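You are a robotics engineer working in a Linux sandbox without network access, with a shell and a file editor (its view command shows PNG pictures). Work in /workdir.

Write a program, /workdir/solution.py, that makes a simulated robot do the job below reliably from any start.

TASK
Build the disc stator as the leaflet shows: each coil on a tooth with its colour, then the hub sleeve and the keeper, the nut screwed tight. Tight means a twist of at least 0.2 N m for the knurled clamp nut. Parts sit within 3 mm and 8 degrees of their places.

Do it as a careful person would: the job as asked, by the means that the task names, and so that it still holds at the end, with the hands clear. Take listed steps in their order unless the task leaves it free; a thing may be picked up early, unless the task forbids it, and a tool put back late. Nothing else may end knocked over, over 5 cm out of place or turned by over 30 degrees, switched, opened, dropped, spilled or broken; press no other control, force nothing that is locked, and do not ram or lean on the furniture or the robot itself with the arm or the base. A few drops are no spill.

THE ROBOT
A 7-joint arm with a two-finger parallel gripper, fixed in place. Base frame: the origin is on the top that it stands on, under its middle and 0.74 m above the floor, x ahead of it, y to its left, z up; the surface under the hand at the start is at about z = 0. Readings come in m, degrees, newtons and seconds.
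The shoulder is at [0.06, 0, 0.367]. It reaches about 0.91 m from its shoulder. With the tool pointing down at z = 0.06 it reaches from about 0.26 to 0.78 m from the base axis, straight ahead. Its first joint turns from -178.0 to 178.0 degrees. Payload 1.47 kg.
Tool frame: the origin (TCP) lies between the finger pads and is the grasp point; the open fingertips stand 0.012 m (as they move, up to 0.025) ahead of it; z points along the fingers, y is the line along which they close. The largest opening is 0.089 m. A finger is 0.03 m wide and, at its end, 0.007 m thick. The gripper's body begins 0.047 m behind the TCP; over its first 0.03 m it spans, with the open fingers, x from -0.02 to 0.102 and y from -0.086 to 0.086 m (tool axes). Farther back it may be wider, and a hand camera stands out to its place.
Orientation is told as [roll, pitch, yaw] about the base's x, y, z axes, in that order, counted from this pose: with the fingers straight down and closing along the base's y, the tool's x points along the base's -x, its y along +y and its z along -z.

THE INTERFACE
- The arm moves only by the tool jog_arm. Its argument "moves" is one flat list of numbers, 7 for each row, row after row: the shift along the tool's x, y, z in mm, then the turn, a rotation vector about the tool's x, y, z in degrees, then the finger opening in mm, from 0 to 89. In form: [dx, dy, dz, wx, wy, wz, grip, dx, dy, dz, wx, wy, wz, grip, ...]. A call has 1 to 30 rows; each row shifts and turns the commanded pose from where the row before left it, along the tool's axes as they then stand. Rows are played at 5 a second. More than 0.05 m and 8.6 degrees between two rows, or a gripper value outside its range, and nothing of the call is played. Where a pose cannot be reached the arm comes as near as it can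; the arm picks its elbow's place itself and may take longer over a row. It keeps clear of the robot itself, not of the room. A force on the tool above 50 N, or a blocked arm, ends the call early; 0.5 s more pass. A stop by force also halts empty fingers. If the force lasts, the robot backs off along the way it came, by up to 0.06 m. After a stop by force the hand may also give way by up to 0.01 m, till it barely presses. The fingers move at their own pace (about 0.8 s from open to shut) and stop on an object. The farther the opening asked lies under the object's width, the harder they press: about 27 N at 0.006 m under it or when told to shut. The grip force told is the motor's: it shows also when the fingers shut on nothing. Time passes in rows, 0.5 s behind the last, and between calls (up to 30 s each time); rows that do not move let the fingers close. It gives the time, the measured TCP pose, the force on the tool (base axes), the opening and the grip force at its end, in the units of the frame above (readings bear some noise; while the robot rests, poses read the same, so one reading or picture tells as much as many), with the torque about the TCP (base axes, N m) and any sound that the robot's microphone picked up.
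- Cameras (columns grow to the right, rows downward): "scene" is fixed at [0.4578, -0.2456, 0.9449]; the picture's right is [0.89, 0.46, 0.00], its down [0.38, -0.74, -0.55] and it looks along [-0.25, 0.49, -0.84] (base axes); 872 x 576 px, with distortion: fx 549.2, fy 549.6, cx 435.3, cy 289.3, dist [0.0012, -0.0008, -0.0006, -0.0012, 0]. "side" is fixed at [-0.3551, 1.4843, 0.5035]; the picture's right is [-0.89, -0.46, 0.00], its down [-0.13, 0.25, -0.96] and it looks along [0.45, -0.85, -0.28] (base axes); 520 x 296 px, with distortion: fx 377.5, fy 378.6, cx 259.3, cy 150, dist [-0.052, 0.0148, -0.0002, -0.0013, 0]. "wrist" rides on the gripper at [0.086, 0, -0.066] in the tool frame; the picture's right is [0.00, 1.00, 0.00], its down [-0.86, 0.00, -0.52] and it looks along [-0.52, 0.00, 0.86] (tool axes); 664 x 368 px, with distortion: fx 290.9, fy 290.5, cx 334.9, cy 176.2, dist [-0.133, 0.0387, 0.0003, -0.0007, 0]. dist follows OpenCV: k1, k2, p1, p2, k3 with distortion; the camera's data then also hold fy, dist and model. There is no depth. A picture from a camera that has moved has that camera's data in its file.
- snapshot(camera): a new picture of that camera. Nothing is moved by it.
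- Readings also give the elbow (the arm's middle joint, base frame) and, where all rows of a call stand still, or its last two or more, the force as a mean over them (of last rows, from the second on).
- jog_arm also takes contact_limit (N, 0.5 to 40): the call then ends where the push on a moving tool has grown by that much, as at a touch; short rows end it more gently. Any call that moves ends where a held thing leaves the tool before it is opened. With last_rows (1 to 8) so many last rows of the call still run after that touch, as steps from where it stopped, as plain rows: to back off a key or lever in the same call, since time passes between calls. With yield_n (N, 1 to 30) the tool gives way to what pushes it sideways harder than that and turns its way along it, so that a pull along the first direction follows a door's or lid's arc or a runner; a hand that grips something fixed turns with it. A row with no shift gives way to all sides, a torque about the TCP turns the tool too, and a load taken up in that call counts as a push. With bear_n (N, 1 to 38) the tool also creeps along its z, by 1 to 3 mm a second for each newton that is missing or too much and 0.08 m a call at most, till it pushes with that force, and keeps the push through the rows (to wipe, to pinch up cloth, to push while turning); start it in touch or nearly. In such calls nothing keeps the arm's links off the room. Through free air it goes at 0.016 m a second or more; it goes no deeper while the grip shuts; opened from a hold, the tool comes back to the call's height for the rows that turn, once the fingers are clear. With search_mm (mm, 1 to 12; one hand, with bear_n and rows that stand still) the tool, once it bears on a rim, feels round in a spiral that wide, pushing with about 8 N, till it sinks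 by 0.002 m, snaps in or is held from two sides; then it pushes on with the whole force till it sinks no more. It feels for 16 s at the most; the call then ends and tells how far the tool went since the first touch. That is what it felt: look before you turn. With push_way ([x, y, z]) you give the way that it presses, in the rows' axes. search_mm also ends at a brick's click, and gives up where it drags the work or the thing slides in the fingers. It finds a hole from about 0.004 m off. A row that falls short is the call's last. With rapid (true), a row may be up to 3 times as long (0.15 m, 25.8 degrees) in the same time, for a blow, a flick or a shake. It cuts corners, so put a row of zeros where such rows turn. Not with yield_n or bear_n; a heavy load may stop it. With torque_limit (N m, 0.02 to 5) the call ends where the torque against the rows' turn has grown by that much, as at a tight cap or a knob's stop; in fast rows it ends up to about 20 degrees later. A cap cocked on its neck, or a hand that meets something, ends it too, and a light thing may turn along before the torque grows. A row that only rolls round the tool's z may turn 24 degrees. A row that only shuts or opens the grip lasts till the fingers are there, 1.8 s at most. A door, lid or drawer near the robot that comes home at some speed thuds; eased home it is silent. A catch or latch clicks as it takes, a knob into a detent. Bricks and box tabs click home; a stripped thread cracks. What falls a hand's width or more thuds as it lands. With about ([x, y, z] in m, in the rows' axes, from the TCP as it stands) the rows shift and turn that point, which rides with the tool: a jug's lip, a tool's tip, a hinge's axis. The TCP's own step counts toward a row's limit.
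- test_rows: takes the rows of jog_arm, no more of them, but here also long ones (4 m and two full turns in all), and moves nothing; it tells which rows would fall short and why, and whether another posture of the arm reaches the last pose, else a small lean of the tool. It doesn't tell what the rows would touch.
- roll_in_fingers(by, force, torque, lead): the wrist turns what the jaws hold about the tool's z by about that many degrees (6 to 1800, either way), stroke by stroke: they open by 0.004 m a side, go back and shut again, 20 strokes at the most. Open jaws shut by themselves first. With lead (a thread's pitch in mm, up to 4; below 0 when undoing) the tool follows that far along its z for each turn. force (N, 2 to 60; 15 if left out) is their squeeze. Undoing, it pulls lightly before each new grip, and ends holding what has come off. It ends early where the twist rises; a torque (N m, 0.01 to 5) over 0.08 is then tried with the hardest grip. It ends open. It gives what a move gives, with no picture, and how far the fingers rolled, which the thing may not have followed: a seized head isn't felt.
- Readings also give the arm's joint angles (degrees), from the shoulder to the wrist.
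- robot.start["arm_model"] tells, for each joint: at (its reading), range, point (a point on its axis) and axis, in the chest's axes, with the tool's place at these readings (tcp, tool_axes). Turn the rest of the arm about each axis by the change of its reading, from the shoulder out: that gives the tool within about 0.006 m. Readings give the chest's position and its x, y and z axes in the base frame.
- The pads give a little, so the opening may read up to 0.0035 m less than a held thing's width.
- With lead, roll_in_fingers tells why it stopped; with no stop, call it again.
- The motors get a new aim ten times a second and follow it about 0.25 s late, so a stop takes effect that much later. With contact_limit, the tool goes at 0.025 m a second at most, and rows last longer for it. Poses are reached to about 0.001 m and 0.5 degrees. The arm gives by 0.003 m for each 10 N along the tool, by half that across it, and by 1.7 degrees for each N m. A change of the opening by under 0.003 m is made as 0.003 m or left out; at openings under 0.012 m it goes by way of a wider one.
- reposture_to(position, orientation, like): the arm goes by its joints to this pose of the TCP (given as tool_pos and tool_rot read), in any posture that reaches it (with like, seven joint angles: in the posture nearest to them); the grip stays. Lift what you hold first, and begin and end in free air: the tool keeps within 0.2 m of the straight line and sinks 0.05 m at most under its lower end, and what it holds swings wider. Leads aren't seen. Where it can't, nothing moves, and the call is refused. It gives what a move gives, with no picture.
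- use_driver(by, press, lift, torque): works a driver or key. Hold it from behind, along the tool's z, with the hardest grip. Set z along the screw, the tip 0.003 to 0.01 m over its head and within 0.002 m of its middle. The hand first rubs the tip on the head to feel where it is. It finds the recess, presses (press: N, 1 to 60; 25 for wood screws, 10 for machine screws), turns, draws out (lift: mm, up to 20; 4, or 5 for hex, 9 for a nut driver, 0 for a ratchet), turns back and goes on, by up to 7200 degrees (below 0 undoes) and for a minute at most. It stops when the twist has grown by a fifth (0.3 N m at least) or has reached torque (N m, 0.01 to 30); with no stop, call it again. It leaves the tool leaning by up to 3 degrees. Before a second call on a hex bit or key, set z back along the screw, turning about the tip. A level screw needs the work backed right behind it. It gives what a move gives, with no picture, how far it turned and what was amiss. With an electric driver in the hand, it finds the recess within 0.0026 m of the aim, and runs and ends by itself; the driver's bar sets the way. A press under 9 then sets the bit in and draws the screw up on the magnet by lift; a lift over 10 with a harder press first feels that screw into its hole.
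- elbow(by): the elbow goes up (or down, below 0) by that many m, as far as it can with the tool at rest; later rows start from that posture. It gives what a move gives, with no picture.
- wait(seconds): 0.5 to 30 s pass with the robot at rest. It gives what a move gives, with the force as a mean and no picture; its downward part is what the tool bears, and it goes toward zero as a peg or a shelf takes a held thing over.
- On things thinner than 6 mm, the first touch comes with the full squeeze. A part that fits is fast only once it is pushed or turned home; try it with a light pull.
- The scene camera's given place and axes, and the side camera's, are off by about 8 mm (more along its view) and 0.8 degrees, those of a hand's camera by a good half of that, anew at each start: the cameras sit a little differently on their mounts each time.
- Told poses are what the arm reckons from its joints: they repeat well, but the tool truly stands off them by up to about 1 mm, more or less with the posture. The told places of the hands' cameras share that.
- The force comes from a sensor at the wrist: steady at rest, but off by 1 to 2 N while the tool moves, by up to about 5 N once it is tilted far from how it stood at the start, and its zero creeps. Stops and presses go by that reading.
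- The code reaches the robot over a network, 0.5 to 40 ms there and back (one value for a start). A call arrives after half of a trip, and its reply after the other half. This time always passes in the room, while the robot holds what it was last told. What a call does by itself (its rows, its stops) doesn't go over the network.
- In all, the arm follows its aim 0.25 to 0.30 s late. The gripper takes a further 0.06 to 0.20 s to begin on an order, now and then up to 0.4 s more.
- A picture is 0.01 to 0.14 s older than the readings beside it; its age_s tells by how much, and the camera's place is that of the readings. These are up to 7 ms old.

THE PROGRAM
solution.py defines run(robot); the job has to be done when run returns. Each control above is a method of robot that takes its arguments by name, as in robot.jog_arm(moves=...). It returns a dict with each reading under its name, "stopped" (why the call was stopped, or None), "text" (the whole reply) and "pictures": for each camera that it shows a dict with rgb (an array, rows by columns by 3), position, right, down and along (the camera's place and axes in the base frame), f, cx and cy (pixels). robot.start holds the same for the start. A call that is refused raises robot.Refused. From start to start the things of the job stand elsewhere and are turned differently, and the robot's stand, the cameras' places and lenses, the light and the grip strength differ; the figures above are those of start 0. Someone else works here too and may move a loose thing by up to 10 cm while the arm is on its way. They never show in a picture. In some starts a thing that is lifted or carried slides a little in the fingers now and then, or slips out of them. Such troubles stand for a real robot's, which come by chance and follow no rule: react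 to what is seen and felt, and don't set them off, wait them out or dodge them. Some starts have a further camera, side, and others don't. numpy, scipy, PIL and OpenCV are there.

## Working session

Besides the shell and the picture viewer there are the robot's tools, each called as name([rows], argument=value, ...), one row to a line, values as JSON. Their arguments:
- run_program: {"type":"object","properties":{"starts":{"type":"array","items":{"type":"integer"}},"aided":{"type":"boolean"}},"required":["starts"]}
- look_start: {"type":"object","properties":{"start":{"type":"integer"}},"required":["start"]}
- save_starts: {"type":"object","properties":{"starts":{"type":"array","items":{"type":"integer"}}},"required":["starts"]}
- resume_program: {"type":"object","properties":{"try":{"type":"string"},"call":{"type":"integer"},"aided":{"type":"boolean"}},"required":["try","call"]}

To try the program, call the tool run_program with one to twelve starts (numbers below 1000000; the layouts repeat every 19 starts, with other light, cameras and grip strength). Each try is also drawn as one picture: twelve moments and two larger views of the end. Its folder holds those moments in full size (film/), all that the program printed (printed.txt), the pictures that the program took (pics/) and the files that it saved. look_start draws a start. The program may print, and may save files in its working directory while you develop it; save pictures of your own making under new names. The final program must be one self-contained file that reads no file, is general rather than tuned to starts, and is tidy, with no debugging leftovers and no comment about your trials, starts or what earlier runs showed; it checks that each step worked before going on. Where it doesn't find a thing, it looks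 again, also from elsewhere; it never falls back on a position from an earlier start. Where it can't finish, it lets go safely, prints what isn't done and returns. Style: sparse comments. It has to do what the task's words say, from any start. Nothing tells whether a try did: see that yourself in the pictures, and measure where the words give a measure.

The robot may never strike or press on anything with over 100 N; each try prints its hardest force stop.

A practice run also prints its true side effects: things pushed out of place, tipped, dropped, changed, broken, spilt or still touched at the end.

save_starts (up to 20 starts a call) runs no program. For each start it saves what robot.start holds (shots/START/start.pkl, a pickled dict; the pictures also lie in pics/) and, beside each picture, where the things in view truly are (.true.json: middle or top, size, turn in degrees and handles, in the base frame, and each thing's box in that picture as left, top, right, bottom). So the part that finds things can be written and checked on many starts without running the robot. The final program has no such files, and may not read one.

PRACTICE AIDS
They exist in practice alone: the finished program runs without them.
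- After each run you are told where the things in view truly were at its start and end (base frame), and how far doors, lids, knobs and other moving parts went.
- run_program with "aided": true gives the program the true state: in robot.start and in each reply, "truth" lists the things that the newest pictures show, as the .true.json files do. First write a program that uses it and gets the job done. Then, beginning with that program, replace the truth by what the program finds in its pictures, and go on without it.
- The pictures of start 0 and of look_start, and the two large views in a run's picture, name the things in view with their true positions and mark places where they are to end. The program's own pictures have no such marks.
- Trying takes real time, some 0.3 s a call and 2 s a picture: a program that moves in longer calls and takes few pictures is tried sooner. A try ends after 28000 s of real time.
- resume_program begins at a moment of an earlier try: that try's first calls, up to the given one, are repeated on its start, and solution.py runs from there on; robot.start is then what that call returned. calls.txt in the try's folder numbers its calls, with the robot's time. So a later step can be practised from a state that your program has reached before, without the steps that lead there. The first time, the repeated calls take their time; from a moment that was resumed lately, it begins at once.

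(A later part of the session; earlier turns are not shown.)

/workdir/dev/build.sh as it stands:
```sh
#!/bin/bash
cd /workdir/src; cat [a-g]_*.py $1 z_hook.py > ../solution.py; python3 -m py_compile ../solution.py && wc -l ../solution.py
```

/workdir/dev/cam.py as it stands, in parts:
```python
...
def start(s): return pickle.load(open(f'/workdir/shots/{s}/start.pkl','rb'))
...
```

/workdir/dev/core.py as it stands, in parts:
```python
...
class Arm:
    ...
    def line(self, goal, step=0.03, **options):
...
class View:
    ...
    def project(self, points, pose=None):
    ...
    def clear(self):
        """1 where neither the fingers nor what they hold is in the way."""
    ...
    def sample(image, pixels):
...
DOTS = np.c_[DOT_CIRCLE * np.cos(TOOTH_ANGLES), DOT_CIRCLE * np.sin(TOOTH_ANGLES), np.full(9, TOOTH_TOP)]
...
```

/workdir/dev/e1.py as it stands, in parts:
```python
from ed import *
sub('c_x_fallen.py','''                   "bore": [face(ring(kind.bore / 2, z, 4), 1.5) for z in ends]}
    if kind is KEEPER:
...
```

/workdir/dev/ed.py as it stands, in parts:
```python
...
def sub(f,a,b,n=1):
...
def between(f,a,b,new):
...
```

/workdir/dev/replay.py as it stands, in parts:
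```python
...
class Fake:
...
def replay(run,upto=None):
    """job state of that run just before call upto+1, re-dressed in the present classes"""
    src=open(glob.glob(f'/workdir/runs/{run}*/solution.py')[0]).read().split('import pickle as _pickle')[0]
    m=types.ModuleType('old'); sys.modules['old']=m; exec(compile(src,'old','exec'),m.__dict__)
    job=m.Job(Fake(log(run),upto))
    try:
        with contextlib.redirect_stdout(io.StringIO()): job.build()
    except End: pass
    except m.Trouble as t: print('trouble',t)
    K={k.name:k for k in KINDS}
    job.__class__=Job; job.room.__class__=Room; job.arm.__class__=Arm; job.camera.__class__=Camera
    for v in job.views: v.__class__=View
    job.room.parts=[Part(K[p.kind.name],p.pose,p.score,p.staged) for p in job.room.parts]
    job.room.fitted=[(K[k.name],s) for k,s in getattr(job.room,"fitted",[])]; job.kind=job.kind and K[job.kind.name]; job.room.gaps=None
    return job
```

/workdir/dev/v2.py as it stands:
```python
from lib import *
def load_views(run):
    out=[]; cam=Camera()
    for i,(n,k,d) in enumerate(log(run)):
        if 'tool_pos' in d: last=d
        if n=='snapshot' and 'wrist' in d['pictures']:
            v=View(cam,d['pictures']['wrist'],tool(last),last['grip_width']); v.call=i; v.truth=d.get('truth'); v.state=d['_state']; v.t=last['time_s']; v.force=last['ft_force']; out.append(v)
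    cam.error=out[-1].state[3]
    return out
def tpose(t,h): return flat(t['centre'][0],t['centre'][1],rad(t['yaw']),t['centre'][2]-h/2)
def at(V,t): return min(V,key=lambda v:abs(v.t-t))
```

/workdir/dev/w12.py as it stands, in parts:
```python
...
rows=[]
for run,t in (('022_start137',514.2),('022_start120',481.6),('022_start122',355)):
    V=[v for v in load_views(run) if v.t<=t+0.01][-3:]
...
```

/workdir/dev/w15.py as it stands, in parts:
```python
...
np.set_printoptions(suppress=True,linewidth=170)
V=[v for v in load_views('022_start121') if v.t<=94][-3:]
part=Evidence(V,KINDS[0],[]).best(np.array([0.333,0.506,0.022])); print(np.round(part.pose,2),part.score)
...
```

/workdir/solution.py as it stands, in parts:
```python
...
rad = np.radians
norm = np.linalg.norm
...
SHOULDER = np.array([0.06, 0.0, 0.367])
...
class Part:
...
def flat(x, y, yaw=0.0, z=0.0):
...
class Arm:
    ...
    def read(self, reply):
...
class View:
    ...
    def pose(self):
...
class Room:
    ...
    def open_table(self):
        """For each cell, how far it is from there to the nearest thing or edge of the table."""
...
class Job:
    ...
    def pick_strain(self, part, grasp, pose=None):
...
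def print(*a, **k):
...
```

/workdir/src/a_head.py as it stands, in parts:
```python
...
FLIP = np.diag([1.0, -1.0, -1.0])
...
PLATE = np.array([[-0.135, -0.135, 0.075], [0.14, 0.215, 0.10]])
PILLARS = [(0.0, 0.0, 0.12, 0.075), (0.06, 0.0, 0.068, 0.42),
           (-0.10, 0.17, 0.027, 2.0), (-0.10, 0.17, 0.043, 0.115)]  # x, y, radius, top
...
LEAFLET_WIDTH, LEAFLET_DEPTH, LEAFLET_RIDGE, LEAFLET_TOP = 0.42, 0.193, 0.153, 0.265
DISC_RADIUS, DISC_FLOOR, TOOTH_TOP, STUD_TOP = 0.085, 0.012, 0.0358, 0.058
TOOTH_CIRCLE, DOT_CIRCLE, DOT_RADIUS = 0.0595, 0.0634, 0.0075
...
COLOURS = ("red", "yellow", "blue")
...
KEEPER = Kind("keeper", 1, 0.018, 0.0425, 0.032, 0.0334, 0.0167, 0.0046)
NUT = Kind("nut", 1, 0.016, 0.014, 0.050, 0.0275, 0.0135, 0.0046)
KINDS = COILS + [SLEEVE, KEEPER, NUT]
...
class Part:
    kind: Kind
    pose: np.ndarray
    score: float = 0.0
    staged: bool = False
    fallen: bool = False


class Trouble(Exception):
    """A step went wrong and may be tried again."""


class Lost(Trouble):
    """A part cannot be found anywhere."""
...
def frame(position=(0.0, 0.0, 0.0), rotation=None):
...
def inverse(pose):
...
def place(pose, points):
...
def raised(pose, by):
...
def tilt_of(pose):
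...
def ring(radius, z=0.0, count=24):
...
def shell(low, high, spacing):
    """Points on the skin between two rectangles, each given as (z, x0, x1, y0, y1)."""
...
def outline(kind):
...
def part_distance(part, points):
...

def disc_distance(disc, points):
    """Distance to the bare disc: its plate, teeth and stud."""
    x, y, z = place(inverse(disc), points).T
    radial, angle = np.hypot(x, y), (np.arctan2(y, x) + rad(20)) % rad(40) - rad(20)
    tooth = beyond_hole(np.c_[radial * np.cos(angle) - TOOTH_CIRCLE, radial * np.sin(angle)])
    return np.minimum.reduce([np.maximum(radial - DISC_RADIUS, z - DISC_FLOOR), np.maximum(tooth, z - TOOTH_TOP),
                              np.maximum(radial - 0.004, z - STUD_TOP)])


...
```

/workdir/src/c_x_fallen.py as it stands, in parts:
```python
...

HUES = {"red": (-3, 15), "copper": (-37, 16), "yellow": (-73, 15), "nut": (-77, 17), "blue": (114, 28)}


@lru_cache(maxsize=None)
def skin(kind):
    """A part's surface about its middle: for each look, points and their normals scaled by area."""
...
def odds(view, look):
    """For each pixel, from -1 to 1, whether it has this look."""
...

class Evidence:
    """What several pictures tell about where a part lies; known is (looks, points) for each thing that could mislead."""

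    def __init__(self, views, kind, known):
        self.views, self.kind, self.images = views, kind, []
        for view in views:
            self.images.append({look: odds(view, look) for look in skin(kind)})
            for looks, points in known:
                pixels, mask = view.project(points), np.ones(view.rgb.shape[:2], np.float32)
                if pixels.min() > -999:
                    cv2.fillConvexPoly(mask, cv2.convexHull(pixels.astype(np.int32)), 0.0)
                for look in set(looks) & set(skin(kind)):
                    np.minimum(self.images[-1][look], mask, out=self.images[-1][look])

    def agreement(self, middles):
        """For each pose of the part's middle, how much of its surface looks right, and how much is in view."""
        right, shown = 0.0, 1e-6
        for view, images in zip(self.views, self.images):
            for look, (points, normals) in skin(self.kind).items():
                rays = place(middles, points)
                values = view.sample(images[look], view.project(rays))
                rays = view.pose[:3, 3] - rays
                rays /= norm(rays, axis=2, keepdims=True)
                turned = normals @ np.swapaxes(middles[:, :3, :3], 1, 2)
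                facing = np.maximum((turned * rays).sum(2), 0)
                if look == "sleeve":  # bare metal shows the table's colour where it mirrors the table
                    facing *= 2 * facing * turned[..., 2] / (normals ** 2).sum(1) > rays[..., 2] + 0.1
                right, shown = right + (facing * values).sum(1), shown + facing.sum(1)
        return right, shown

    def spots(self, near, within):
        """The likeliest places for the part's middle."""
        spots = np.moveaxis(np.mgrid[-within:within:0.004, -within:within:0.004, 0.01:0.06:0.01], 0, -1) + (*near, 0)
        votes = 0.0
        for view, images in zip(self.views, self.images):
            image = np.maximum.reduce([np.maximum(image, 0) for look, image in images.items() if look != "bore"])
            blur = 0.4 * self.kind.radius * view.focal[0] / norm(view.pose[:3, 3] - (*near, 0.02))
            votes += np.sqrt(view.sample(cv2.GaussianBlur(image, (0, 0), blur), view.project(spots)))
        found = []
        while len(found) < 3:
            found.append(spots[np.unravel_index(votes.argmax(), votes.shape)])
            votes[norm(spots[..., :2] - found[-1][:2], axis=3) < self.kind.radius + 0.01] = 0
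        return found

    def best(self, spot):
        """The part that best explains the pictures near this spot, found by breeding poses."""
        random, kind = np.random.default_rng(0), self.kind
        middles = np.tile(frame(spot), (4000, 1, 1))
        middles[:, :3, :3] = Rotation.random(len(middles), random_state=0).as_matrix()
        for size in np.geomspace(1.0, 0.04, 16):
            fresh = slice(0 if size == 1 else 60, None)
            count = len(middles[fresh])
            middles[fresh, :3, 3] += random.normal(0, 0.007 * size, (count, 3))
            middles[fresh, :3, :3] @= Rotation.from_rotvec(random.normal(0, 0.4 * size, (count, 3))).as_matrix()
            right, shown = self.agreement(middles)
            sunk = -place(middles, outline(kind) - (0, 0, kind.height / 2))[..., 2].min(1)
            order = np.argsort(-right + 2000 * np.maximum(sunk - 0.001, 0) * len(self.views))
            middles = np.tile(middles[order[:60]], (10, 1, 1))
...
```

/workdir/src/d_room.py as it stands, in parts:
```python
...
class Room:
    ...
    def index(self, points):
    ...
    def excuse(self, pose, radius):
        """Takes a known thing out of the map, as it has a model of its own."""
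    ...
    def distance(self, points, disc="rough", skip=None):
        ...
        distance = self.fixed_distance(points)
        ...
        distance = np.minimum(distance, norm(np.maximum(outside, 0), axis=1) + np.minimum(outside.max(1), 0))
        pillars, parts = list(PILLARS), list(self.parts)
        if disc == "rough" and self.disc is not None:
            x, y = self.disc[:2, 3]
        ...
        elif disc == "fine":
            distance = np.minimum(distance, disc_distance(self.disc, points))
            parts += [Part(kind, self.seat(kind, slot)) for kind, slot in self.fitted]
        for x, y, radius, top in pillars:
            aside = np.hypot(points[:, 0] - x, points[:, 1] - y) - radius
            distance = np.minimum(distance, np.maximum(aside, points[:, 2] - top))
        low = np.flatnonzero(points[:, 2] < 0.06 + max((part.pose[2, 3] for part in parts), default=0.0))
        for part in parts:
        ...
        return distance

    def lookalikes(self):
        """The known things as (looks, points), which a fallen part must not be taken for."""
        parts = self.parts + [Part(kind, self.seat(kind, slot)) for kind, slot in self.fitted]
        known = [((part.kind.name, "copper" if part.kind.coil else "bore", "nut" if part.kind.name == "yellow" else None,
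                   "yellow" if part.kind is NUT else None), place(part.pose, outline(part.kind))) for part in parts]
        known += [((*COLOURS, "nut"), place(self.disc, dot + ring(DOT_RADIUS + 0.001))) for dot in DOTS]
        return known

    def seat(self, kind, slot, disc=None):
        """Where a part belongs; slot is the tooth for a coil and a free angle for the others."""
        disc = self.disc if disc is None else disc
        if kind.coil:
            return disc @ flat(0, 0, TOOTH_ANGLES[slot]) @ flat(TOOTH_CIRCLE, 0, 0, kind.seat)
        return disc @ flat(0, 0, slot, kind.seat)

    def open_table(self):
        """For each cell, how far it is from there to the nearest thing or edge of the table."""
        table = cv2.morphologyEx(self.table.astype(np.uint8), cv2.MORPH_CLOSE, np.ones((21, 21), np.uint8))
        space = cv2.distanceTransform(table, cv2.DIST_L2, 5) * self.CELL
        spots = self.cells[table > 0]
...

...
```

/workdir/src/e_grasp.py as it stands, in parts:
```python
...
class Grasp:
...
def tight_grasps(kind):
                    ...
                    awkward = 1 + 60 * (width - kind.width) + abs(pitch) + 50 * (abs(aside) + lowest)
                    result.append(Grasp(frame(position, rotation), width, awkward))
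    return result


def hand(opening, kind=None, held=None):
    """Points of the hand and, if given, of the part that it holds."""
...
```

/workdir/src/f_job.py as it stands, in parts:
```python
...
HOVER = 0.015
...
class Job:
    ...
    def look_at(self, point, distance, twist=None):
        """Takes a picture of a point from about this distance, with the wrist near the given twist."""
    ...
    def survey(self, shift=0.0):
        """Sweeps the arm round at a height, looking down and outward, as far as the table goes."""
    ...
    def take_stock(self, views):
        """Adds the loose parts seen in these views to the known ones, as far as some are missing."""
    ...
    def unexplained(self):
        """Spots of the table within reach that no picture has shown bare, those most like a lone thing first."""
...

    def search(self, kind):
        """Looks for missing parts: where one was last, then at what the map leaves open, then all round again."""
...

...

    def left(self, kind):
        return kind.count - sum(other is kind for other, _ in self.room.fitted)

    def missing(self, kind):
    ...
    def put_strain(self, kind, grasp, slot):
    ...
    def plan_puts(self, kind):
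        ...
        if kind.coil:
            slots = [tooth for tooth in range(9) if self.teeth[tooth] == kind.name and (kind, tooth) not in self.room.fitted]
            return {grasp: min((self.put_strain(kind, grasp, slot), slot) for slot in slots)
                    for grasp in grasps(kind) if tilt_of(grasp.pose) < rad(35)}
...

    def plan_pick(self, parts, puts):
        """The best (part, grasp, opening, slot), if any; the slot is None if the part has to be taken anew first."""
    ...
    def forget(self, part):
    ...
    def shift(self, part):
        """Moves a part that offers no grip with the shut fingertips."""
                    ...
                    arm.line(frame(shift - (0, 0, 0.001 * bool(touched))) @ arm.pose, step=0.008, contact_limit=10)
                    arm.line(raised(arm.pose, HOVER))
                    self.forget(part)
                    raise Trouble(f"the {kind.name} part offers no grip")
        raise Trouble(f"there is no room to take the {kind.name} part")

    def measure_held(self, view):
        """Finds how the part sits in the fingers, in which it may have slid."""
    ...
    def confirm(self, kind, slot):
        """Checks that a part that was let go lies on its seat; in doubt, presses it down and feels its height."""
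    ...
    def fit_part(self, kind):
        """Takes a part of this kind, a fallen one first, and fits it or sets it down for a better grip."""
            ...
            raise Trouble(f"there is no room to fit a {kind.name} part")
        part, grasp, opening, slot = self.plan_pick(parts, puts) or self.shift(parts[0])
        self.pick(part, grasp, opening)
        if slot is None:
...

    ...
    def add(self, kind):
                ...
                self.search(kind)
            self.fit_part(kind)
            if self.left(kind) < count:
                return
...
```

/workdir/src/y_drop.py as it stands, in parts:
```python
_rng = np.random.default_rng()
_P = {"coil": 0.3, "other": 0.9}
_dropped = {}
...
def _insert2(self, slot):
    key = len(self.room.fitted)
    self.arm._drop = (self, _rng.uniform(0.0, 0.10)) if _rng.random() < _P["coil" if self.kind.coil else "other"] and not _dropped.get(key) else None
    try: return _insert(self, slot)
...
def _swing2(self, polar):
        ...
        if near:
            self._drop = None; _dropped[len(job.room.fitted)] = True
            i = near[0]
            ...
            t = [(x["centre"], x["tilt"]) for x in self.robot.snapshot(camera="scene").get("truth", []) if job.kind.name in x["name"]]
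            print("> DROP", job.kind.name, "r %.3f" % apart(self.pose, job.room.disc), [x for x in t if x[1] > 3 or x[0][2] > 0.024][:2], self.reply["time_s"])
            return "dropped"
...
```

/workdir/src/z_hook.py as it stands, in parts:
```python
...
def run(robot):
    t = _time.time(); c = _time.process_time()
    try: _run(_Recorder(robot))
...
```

```bash
cd /workdir/dev; python3 - <<'E'
s=open('replay.py').read()
s=s.replace(".split('import pickle as _pickle')[0]",".split('import pickle as _pickle')[0].split('_rng = np.random')[0]")
s=s.replace("    job=m.Job(Fake(log(run),upto))\n","""    fake=Fake(log(run),upto); job=m.Job(fake); sw=m.Arm.swing
    def swing(self,polar):
        L=fake.L[fake.i+1:fake.i+4]
        if len(L)==3 and L[2][0]=='snapshot' and L[2][1].get('camera')=='scene' and L[1][0]=='jog_arm':
            self.read(fake.jog_arm()); self.read(fake.jog_arm()); fake.snapshot(); return 'dropped'
        return sw(self,polar)
    m.Arm.swing=swing
""")
s=s.replace("Part(K[p.kind.name],p.pose,p.score,p.staged)","Part(K[p.kind.name],p.pose,p.score,p.staged,getattr(p,'fallen',False))")
open('replay.py','w').write(s)
E
cat > x2.py <<'E'
from replay import *
np.set_printoptions(suppress=True,linewidth=170)
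job=replay('022_start121')
g=job.grasp; print(np.round(g.pose,3),g.width,g.awkward)
room=job.room; arm=job.arm; kind=job.kind
space = room.open_table()[::4, ::4]; print((space>0.03).sum())
spots, space = room.cells[::4, ::4][space > 0.03], space[space > 0.03]
reach = norm(spots - SHOULDER[:2], axis=1)
for part in room.parts:
    space = np.minimum(space, norm(spots - part.pose[:2, 3], axis=1) - part.kind.radius)
costs = (norm(spots - arm.pose[:2, 3], axis=1) + norm(spots - room.disc[:2, 3], axis=1) + 15 * np.maximum(0.05 + kind.radius - space, 0) + 5 * np.maximum(abs(reach - 0.45) - 0.12, 0))
for i in np.argsort(costs)[:60:12]:
    print(spots[i],[round(float(job.pick_strain(None,g,flat(*spots[i],yaw))[0]),2) for yaw in rad(np.arange(0,360,60))])
E
python3 x2.py; grep -n "def set_aside" -A22 ../runs/022_start121/solution.py | grep -n "pick_strain\|cost"; grep -n "def pick_strain" -A10 ../runs/022_start121/solution.py
```

```text
trouble there is no free spot on the table
[[-0.669  0.     0.743 -0.004]
 [ 0.     1.    -0.     0.   ]
 [-0.743  0.    -0.669  0.032]
 [ 0.     0.     0.     1.   ]] 0.04835399090471753 2.9189974952403297
1624
[0.4  0.42] [inf, inf, inf, inf, inf, inf]
[0.08 0.56] [inf, inf, inf, inf, inf, inf]
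[0.04 0.5 ] [inf, inf, inf, inf, inf, inf]
[0.02 0.42] [inf, inf, inf, inf, inf, inf]
[0.02 0.54] [inf, inf, inf, inf, inf, inf]
9:1571-        costs = (norm(spots - arm.pose[:2, 3], axis=1) + norm(spots - room.disc[:2, 3], axis=1)
12:1574-        for i in np.argsort(costs)[:60:6]:
15:1577-                cost = self.pick_strain(None, grasp, pose)[0] + kind.coil * self.pick_strain(None, wanted, pose)[0]
17:1579-                if np.isfinite(cost):
18:1580-                    options.append((costs[i] + cost + 0.2 * twist, pose))
1300:    def pick_strain(self, part, grasp, pose=None):
1301-        pose = (part.pose if pose is None else pose) @ grasp.pose
1302-        if (abs(polar_of(pose)[3]) > MAX_TWIST or self.was_refused(pose) or pose[2, 2] > -0.5 or abs(pose[2, 1]) > 0.7
1303-                or place(pose, hand(grasp.width + GAP))[:, 2].min() < 0.002):
1304-            return np.inf, None
1305-        poses = np.array([backed(pose, LIFT * share) for share in (0, 0.5, 1)])
1306-        return min((strain(pose, self.room.clearance(poses, hand(grasp.width + gap), disc="fine", skip=part).min()) + extra,
1307-                    grasp.width + gap) for gap, extra in ((GAP, 0.0), (0.008, 0.4)))
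1308-
1309-    def put_strain(self, kind, grasp, slot):
1310-        pose = raised(self.room.seat(kind, slot), self.let_go_height(kind, grasp)) @ grasp.pose
```

```bash
cd /workdir/dev; cat > e2.py <<'E'
from ed import *
between('f_job.py','    def search(self, kind):','    def left(self, kind):','''    def inspect(self, kind, spot, stands):
        """Looks at a spot from these (distance, twist) stands for as long as such a part is missing."""
        count = len(self.views)
        for distance, twist in stands:
            if self.missing(kind) and self.look_at(spot, distance, twist):
                self.take_stock(self.views[-1:])
                print("  search", kind.name, np.round(spot, 2), self.missing(kind))  # DEV
        return self.views[count:]

    def search(self, kind):
        """Looks for a part where one was last; if none is known, at what the map leaves open, then all round."""
        while self.leads:
            spot = self.leads.pop()
            views = self.inspect(kind, np.r_[spot, 0.02], ((0.20, None), (0.30, rad(60)), (0.25, rad(-60))))
            self.find_fallen(kind, views, spot, 0.2, 3)
        if self.missing(kind) == self.left(kind) > 0:
            for spot in self.unexplained():
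                self.inspect(kind, np.r_[spot, 0.02], ((0.20, None),))
        if self.missing(kind) == self.left(kind) > 0:
            count = len(self.views)
            self.survey(rad(17))
            self.take_stock(self.views[count:])
            self.find_fallen(kind, self.views[count:], (0.1, 0.0), 0.8, 6)
        if self.missing(kind) == self.left(kind) > 0:
            raise Lost(f"a {kind.name} part is nowhere to be seen")

    def find_fallen(self, kind, views, near, within, count):
        """Looks for a part that lies on its side, leans on something or rests on the disc."""
        if not views or not self.missing(kind):
            return
        room, evidence = self.room, Evidence(views, kind, self.room.lookalikes())
        for rough in sorted(map(evidence.best, evidence.spots(near, within, count, room)), key=lambda part: -part.score):
            print("  rough %.2f" % rough.score, np.round(rough.middle, 3), "%.0f" % np.degrees(tilt_of(rough.pose)))  # DEV
            if rough.score < 0.2:
                return
            views = self.inspect(kind, rough.middle, [(0.12, twist) for twist in rad([-115, 0, 115])])
            if views and self.missing(kind):
                part = Evidence(views, kind, room.lookalikes()).best(rough.middle)
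                print("> fallen", kind.name, "%.2f" % part.score, np.round(part.middle, 3), "%.0f" % np.degrees(tilt_of(part.pose)), self.arm.reply["time_s"])  # DEV
                if part.score > (0.7 if kind.coil else 0.52):
                    self.adopt(part)
            if not self.missing(kind):
                return

    def adopt(self, part):
        """Takes note of a fallen part, which may have dropped right onto its seat."""
        room, kind = self.room, part.kind
        for slot in self.free_teeth(kind) if kind.coil else [0.0]:
            error = inverse(room.seat(kind, slot)) @ part.pose
            if norm(error[:2, 3]) < 0.003 and error[2, 3] < (0.012 if kind is NUT else 0.004) and tilt_of(error) < rad(8):
                if kind is not NUT:
                    self.confirm(kind, slot)
                room.fitted.append((kind, slot))
                return
        room.parts.append(part)
        room.excuse(part.pose, kind.radius + 0.025)

    def free_teeth(self, kind):
        return [tooth for tooth in range(9) if self.teeth[tooth] == kind.name and (kind, tooth) not in self.room.fitted]

''')
sub('f_job.py','''            slots = [tooth for tooth in range(9) if self.teeth[tooth] == kind.name and (kind, tooth) not in self.room.fitted]
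            return {grasp: min((self.put_strain(kind, grasp, slot), slot) for slot in slots)''','''            return {grasp: min((self.put_strain(kind, grasp, slot), slot) for slot in self.free_teeth(kind))''')
sub('f_job.py','''            self.fit_part(kind)
            if self.left(kind) < count:''','''            if self.left(kind) == count:
                self.fit_part(kind)
            if self.left(kind) < count:''')
sub('f_job.py','''        part, grasp, opening, slot = self.plan_pick(parts, puts) or self.shift(parts[0])
''','''        plan = self.plan_pick(parts, puts)
        if not plan and parts[0].fallen and kind is not KEEPER:
            parts[0].pose = parts[0].pose @ frame((0, 0, kind.height), FLIP)
            plan = self.plan_pick(parts, puts)
        part, grasp, opening, slot = plan or self.shift(parts[0])
''')
sub('f_job.py','''                    arm.line(raised(arm.pose, HOVER))
                    self.forget(part)
                    raise Trouble(f"the {kind.name} part offers no grip")
        raise''','''                    arm.line(raised(arm.pose, HOVER))
                    part.pose = frame(shift) @ part.pose
                    self.forget(part)
                    raise Trouble(f"the {kind.name} part offers no grip")
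        self.forget(part)
        raise''')
sub('a_head.py','''    fallen: bool = False
''','''    fallen: bool = False

    @property
    def middle(self):
        return self.pose[:3, 3] + self.pose[:3, 2] * self.kind.height / 2
''')
sub('e_grasp.py','''                    result.append(Grasp(frame(position, rotation), width, awkward))
    return result
''','''                    result.append(Grasp(frame(position, rotation), width, awkward))
    return [grasp for grasp in result if place(grasp.pose, hand(grasp.width))[:, 2].min() > 0.003]
''')
between('c_x_fallen.py','class Evidence:',None,'''class Evidence:
    """What several pictures tell about where a part lies; known is (looks, points) for what could mislead."""

    def __init__(self, views, kind, known):
        self.kind, self.images = kind, {view: {look: odds(view, look) for look in skin(kind)} for view in views}
        for view, images in self.images.items():
            for looks, points in known:
                pixels, mask = view.project(points), np.ones(view.rgb.shape[:2], np.float32)
                if (pixels > -999).any():
                    cv2.fillConvexPoly(mask, cv2.convexHull(pixels[pixels[:, 0] > -999].astype(np.int32)), 0.0)
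                for look in set(looks) & set(images):
                    np.minimum(images[look], mask, out=images[look])

    def agreement(self, views, middles):
        """For each pose of the part's middle, how much of its surface looks right, and how much is in view."""
        right, shown = np.zeros(len(middles)), np.full(len(middles), 1e-6)
        for view in views:
            for look, (points, normals) in skin(self.kind).items():
                rays = place(middles, points)
                values = view.sample(self.images[view][look], view.project(rays))
                rays = view.pose[:3, 3] - rays
                rays /= norm(rays, axis=2, keepdims=True)
                turned = normals @ np.swapaxes(middles[:, :3, :3], 1, 2)
                facing = np.maximum((turned * rays).sum(2), 0)
                if look == "sleeve":  # bare metal shows the table's colour where it mirrors the table
                    facing *= 2 * facing * turned[..., 2] / (normals ** 2).sum(1) > rays[..., 2] + 0.1
                right, shown = right + (facing * values).sum(1), shown + facing.sum(1)
        return right, shown

    def spots(self, near, within, count, room):
        """The likeliest places over the table for the part's middle."""
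        spots = np.moveaxis(np.mgrid[-within:within:0.004, -within:within:0.004, 0.01:0.07:0.01], 0, -1) + (*near, 0)
        votes, voters = 0.0, 1.0
        for view, images in self.images.items():
            image = np.maximum(np.maximum(images[self.kind.name], images.get("copper", 0)), 0)
            blur = 0.35 * self.kind.radius * view.focal[0] / view.pose[2, 3]
            shares = view.sample(np.dstack([cv2.GaussianBlur(image, (0, 0), blur), view.clear()]), view.project(spots))
            votes, voters = votes + np.sqrt(shares[..., 0]), voters + shares[..., 1]
        votes *= room.tabletop()[room.index(spots)] * (norm(spots, axis=3) < 0.88) / voters
        found = []
        while len(found) < count and votes.max() > 0.1:
            found.append(spots[np.unravel_index(votes.argmax(), votes.shape)])
            votes[norm(spots[..., :2] - found[-1][:2], axis=3) < self.kind.radius + 0.01] = 0
        return found

    def best(self, spot):
        """The part that best explains the pictures near this spot, found by breeding poses."""
        random, kind = np.random.default_rng(0), self.kind
        views = [view for view in self.images if view.sample(view.clear(), view.project(spot[None]))[0] > 0.5]
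        middles = np.tile(frame(spot), (4000, 1, 1))
        middles[:, :3, :3] = Rotation.random(len(middles), random_state=0).as_matrix()
        for size in np.geomspace(1.0, 0.04, 16):
            fresh = slice(0 if size == 1 else 60, None)
            count = len(middles[fresh])
            middles[fresh, :3, 3] += random.normal(0, 0.007 * size, (count, 3))
            middles[fresh, :3, :3] @= Rotation.from_rotvec(random.normal(0, 0.4 * size, (count, 3))).as_matrix()
            right, shown = self.agreement(views, middles)
            sunk = -place(middles, outline(kind) - (0, 0, kind.height / 2))[..., 2].min(1)
            order = np.argsort(-right + 2000 * np.maximum(sunk - 0.001, 0) * len(views))
            middles = np.tile(middles[order[:60]], (10, 1, 1))
        middle = middles[0] if middles[0, 2, 2] > 0 or kind is KEEPER else middles[0] @ frame(rotation=FLIP)
        return Part(kind, middle @ frame((0, 0, -kind.height / 2)), right[order[0]] / shown[order[0]], fallen=True)
''')
sub('d_room.py','''        known += [((*COLOURS, "nut"), place(self.disc, dot + ring(DOT_RADIUS + 0.001))) for dot in DOTS]
        return known
''','''        known += [((*COLOURS, "nut"), place(self.disc, dot + ring(DOT_RADIUS + 0.001))) for dot in DOTS]
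        fixed = [shell((0.0, -0.14, 0.14, -0.14, 0.215), (PLATE[1, 2], -0.14, 0.14, -0.14, 0.215), 0.05)]
        if self.leaflet is not None:
            half = LEAFLET_WIDTH / 2
            fixed.append(place(self.leaflet, shell((0.0, 0.0, LEAFLET_DEPTH, -half, half),
                                                   (LEAFLET_TOP, LEAFLET_RIDGE, LEAFLET_RIDGE, -half, half), 0.05)))
        return known + [((*HUES, "sleeve", "keeper", "edge"), points) for points in fixed]
''')
sub('d_room.py','''    def open_table(self):
        """For each cell, how far it is from there to the nearest thing or edge of the table."""
        table = cv2.morphologyEx(self.table.astype(np.uint8), cv2.MORPH_CLOSE, np.ones((21, 21), np.uint8))
''','''    def tabletop(self):
        """1 for each cell of the table, also under the disc and under small things."""
        table = self.table | (norm(self.cells - self.disc[:2, 3], axis=2) < DISC_RADIUS + 0.02)
        return cv2.morphologyEx(table.astype(np.uint8), cv2.MORPH_CLOSE, np.ones((21, 21), np.uint8))

    def open_table(self):
        """For each cell, how far it is from there to the nearest thing or edge of the table."""
        table = self.tabletop()
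''')
E
PYTHONPATH=. python3 e2.py; cat > x1.py <<'E'
from replay import *
for run,t,kind,tr in (('022_start137',514.2,KEEPER,(0.294,-0.014,0.045,0)),('022_start120',481.6,KEEPER,(0.239,-0.341,0.058,19)),('022_start122',355,KEEPER,(0.364,-0.213,0.015,8)),('022_start137',153.4,KINDS[0],(0.293,-0.013,0.036,35))):
    A=load_views(run); V=[v for v in A if v.t<=t+0.01][-3:]
    job=replay(run,V[0].call); 
    ev=Evidence(V,kind,job.room.lookalikes())
    sp=ev.spots(np.array(tr[:2])+(0.03,0.02),0.2,3,job.room)
    ps=sorted(map(ev.best,sp),key=lambda p:-p.score)
    for p in ps: print(run,'%.2f'%p.score,np.round(p.middle,3),'%.0f'%np.degrees(tilt_of(p.pose)),tr)
E
python3 x1.py
```

```text
022_start137 0.75 [ 0.294 -0.014  0.045] 1 (0.294, -0.014, 0.045, 0)
022_start137 0.37 [ 0.273 -0.022  0.026] 20 (0.294, -0.014, 0.045, 0)
022_start137 0.36 [ 0.293 -0.017  0.027] 19 (0.294, -0.014, 0.045, 0)
022_start120 0.79 [ 0.239 -0.341  0.059] 18 (0.239, -0.341, 0.058, 19)
022_start120 0.46 [ 0.223 -0.335  0.025] 21 (0.239, -0.341, 0.058, 19)
022_start120 0.44 [ 0.241 -0.363  0.031] 20 (0.239, -0.341, 0.058, 19)
022_start122 0.64 [ 0.363 -0.21   0.016] 6 (0.364, -0.213, 0.015, 8)
022_start122 0.46 [ 0.273 -0.293  0.01 ] 2 (0.364, -0.213, 0.015, 8)
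022_start122 0.46 [ 0.348 -0.22   0.035] 67 (0.364, -0.213, 0.015, 8)
022_start137 0.93 [ 0.293 -0.013  0.036] 34 (0.293, -0.013, 0.036, 35)
022_start137 0.93 [ 0.293 -0.014  0.036] 34 (0.293, -0.013, 0.036, 35)
022_start137 0.92 [ 0.294 -0.009  0.034] 35 (0.293, -0.013, 0.036, 35)
```

```bash
cd /workdir/dev; cat > e3.py <<'E'
from ed import *
sub('d_room.py','''        pillars, parts = list(PILLARS), list(self.parts)
''','''        pillars = list(PILLARS)
''')
sub('d_room.py','''            distance = np.minimum(distance, disc_distance(self.disc, points))
            parts += [Part(kind, self.seat(kind, slot)) for kind, slot in self.fitted]
''','''            distance = np.minimum(distance, self.stator_distance(points))
''')
between('d_room.py','        low = np.flatnonzero(points[:, 2] < 0.06','    def lookalikes','''        return np.minimum(distance, parts_distance([part for part in self.parts if part is not skip], points))

    def seated(self):
        return [Part(kind, self.seat(kind, slot)) for kind, slot in self.fitted]

    def stator_distance(self, points):
        return np.minimum(disc_distance(self.disc, points), parts_distance(self.seated(), points))

''')
sub('d_room.py','''        parts = self.parts + [Part(kind, self.seat(kind, slot)) for kind, slot in self.fitted]
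        known = [((part.kind.name, "copper" if part.kind.coil else "bore", "nut" if part.kind.name == "yellow" else None,
                   "yellow" if part.kind is NUT else None), place(part.pose, outline(part.kind))) for part in parts]
''','''        known = [(MISLEADS[part.kind.name], place(part.pose, outline(part.kind))) for part in self.parts + self.seated()]
''')
sub('a_head.py','''def disc_distance(disc, points):''','''def parts_distance(parts, points):
    """Distance to the nearest of these parts; infinite where none is near."""
    distance = np.full(len(points), np.inf)
    low = np.flatnonzero(points[:, 2] < 0.06 + max((part.pose[2, 3] for part in parts), default=0.0))
    for part in parts:
        near = low[norm(points[low, :2] - part.pose[:2, 3], axis=1) < 0.08]
        distance[near] = np.minimum(distance[near], part_distance(part, points[near]))
    return distance


def disc_distance(disc, points):''')
sub('c_x_fallen.py','''"blue": (114, 28)}
''','''"blue": (114, 28)}
MISLEADS = {"red": ("red", "copper"), "yellow": ("yellow", "nut", "copper"), "blue": ("blue", "copper"),
            "sleeve": ("sleeve", "bore"), "keeper": ("keeper", "bore"), "nut": ("nut", "yellow", "bore")}
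''')
sub('c_x_fallen.py','''    """What several pictures tell about where a part lies; known is (looks, points) for what could mislead."""

    def __init__(self, views, kind, known):
        self.kind, self.images = kind, {view: {look: odds(view, look) for look in skin(kind)} for view in views}
        for view, images in self.images.items():
            for looks, points in known:
''','''    """What several pictures tell about where a part lies."""

    def __init__(self, views, kind, room):
        self.kind, self.room = kind, room
        self.images = {view: {look: odds(view, look) for look in skin(kind)} for view in views}
        for view, images in self.images.items():
            for looks, points in room.lookalikes():
''')
sub('c_x_fallen.py','def spots(self, near, within, count, room):','def spots(self, near, within, count):')
sub('c_x_fallen.py','votes *= room.tabletop()[room.index(spots)]','votes *= self.room.tabletop()[self.room.index(spots)]')
sub('c_x_fallen.py','''            sunk = -place(middles, outline(kind) - (0, 0, kind.height / 2))[..., 2].min(1)
            order = np.argsort(-right + 2000 * np.maximum(sunk - 0.001, 0) * len(views))
''','''            body = place(middles, outline(kind) - (0, 0, kind.height / 2)).reshape(-1, 3)
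            sunk = -np.minimum(body[:, 2], self.room.stator_distance(body)).reshape(len(middles), -1).min(1)
            order = np.argsort(-right + 4000 * np.maximum(sunk - 0.001, 0) * len(views))
''')
sub('f_job.py','''        room, evidence = self.room, Evidence(views, kind, self.room.lookalikes())
        for rough in sorted(map(evidence.best, evidence.spots(near, within, count, room)), key''','''        evidence = Evidence(views, kind, self.room)
        for rough in sorted(map(evidence.best, evidence.spots(near, within, count)), key''')
sub('f_job.py','Evidence(views, kind, room.lookalikes())','Evidence(views, kind, self.room)')
E
PYTHONPATH=. python3 e3.py; sed -i 's/job.room.lookalikes())/job.room)/; s/,0.2,3,job.room)/,0.2,3)/' x1.py; time python3 x1.py
```

```text
022_start137 0.75 [ 0.294 -0.014  0.046] 1 (0.294, -0.014, 0.045, 0)
022_start137 0.52 [ 0.293 -0.008  0.045] 12 (0.294, -0.014, 0.045, 0)
022_start137 0.19 [ 0.285 -0.054  0.047] 2 (0.294, -0.014, 0.045, 0)
022_start120 0.79 [ 0.239 -0.34   0.059] 18 (0.239, -0.341, 0.058, 19)
022_start120 0.42 [ 0.222 -0.349  0.051] 9 (0.239, -0.341, 0.058, 19)
022_start120 0.35 [ 0.235 -0.374  0.043] 4 (0.239, -0.341, 0.058, 19)
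022_start122 0.65 [ 0.363 -0.21   0.016] 6 (0.364, -0.213, 0.015, 8)
022_start122 0.48 [ 0.35  -0.223  0.036] 67 (0.364, -0.213, 0.015, 8)
022_start122 0.41 [ 0.272 -0.294  0.046] 11 (0.364, -0.213, 0.015, 8)
022_start137 0.93 [ 0.293 -0.013  0.036] 33 (0.293, -0.013, 0.036, 35)
022_start137 0.74 [ 0.295 -0.011  0.035] 34 (0.293, -0.013, 0.036, 35)
022_start137 0.74 [ 0.296 -0.011  0.035] 34 (0.293, -0.013, 0.036, 35)
real	1m36.751s
user	1m50.347s
sys	0m0.868s
```

```bash
cd /workdir/dev; cat > e4.py <<'E'
from ed import *
sub('f_job.py','''                part = Evidence(views, kind, self.room).best(rough.middle)
''','''                close = Evidence(views, kind, self.room)
                part = max((close.best(rough.middle, seed) for seed in range(3)), key=lambda part: part.score)
''')
sub('c_x_fallen.py','''    def best(self, spot):''','''    def best(self, spot, seed=0):''')
sub('c_x_fallen.py','''np.random.default_rng(0), self.kind''','''np.random.default_rng(seed), self.kind''')
sub('c_x_fallen.py','''random_state=0)''','''random_state=seed)''')
sub('y_drop.py','''_P = {"coil": 0.3, "other": 0.9}''','''import os as _os, re as _re
_m = _re.search(r"start(\\d+)", _os.getcwd()); _S = int(_m.group(1)) if _m else -1
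_P = {"coil": 0.08, "other": 0.9} if _S >= 1000 else {"coil": 0, "other": 0}''')
sub('y_drop.py','''and not _dropped.get(key) else None''','''and _dropped.get(key, 0) < (1 if self.kind.coil else 2) else None''')
sub('y_drop.py','''_dropped[len(job.room.fitted)] = True''','''_dropped[len(job.room.fitted)] = _dropped.get(len(job.room.fitted), 0) + 1''')
sub('y_drop.py','''[x for x in t if x[1] > 3 or x[0][2] > 0.024][:2]''','''[x for x in t if 3 < x[1] < 177 or x[0][2] > 0.024][:2]''')
sub('z_hook.py','''    t = _time.time(); c''','''    import os; print('cwd', os.getcwd())
    t = _time.time(); c''')
E
PYTHONPATH=. python3 e4.py; ./build.sh y_drop.py; ls -a ../runs/022_start120 | head -20
```

```text
1849 ../solution.py
.
..
calls.txt
dev.txt
film
film.png
log.pkl
pics
printed.txt
solution.py
```

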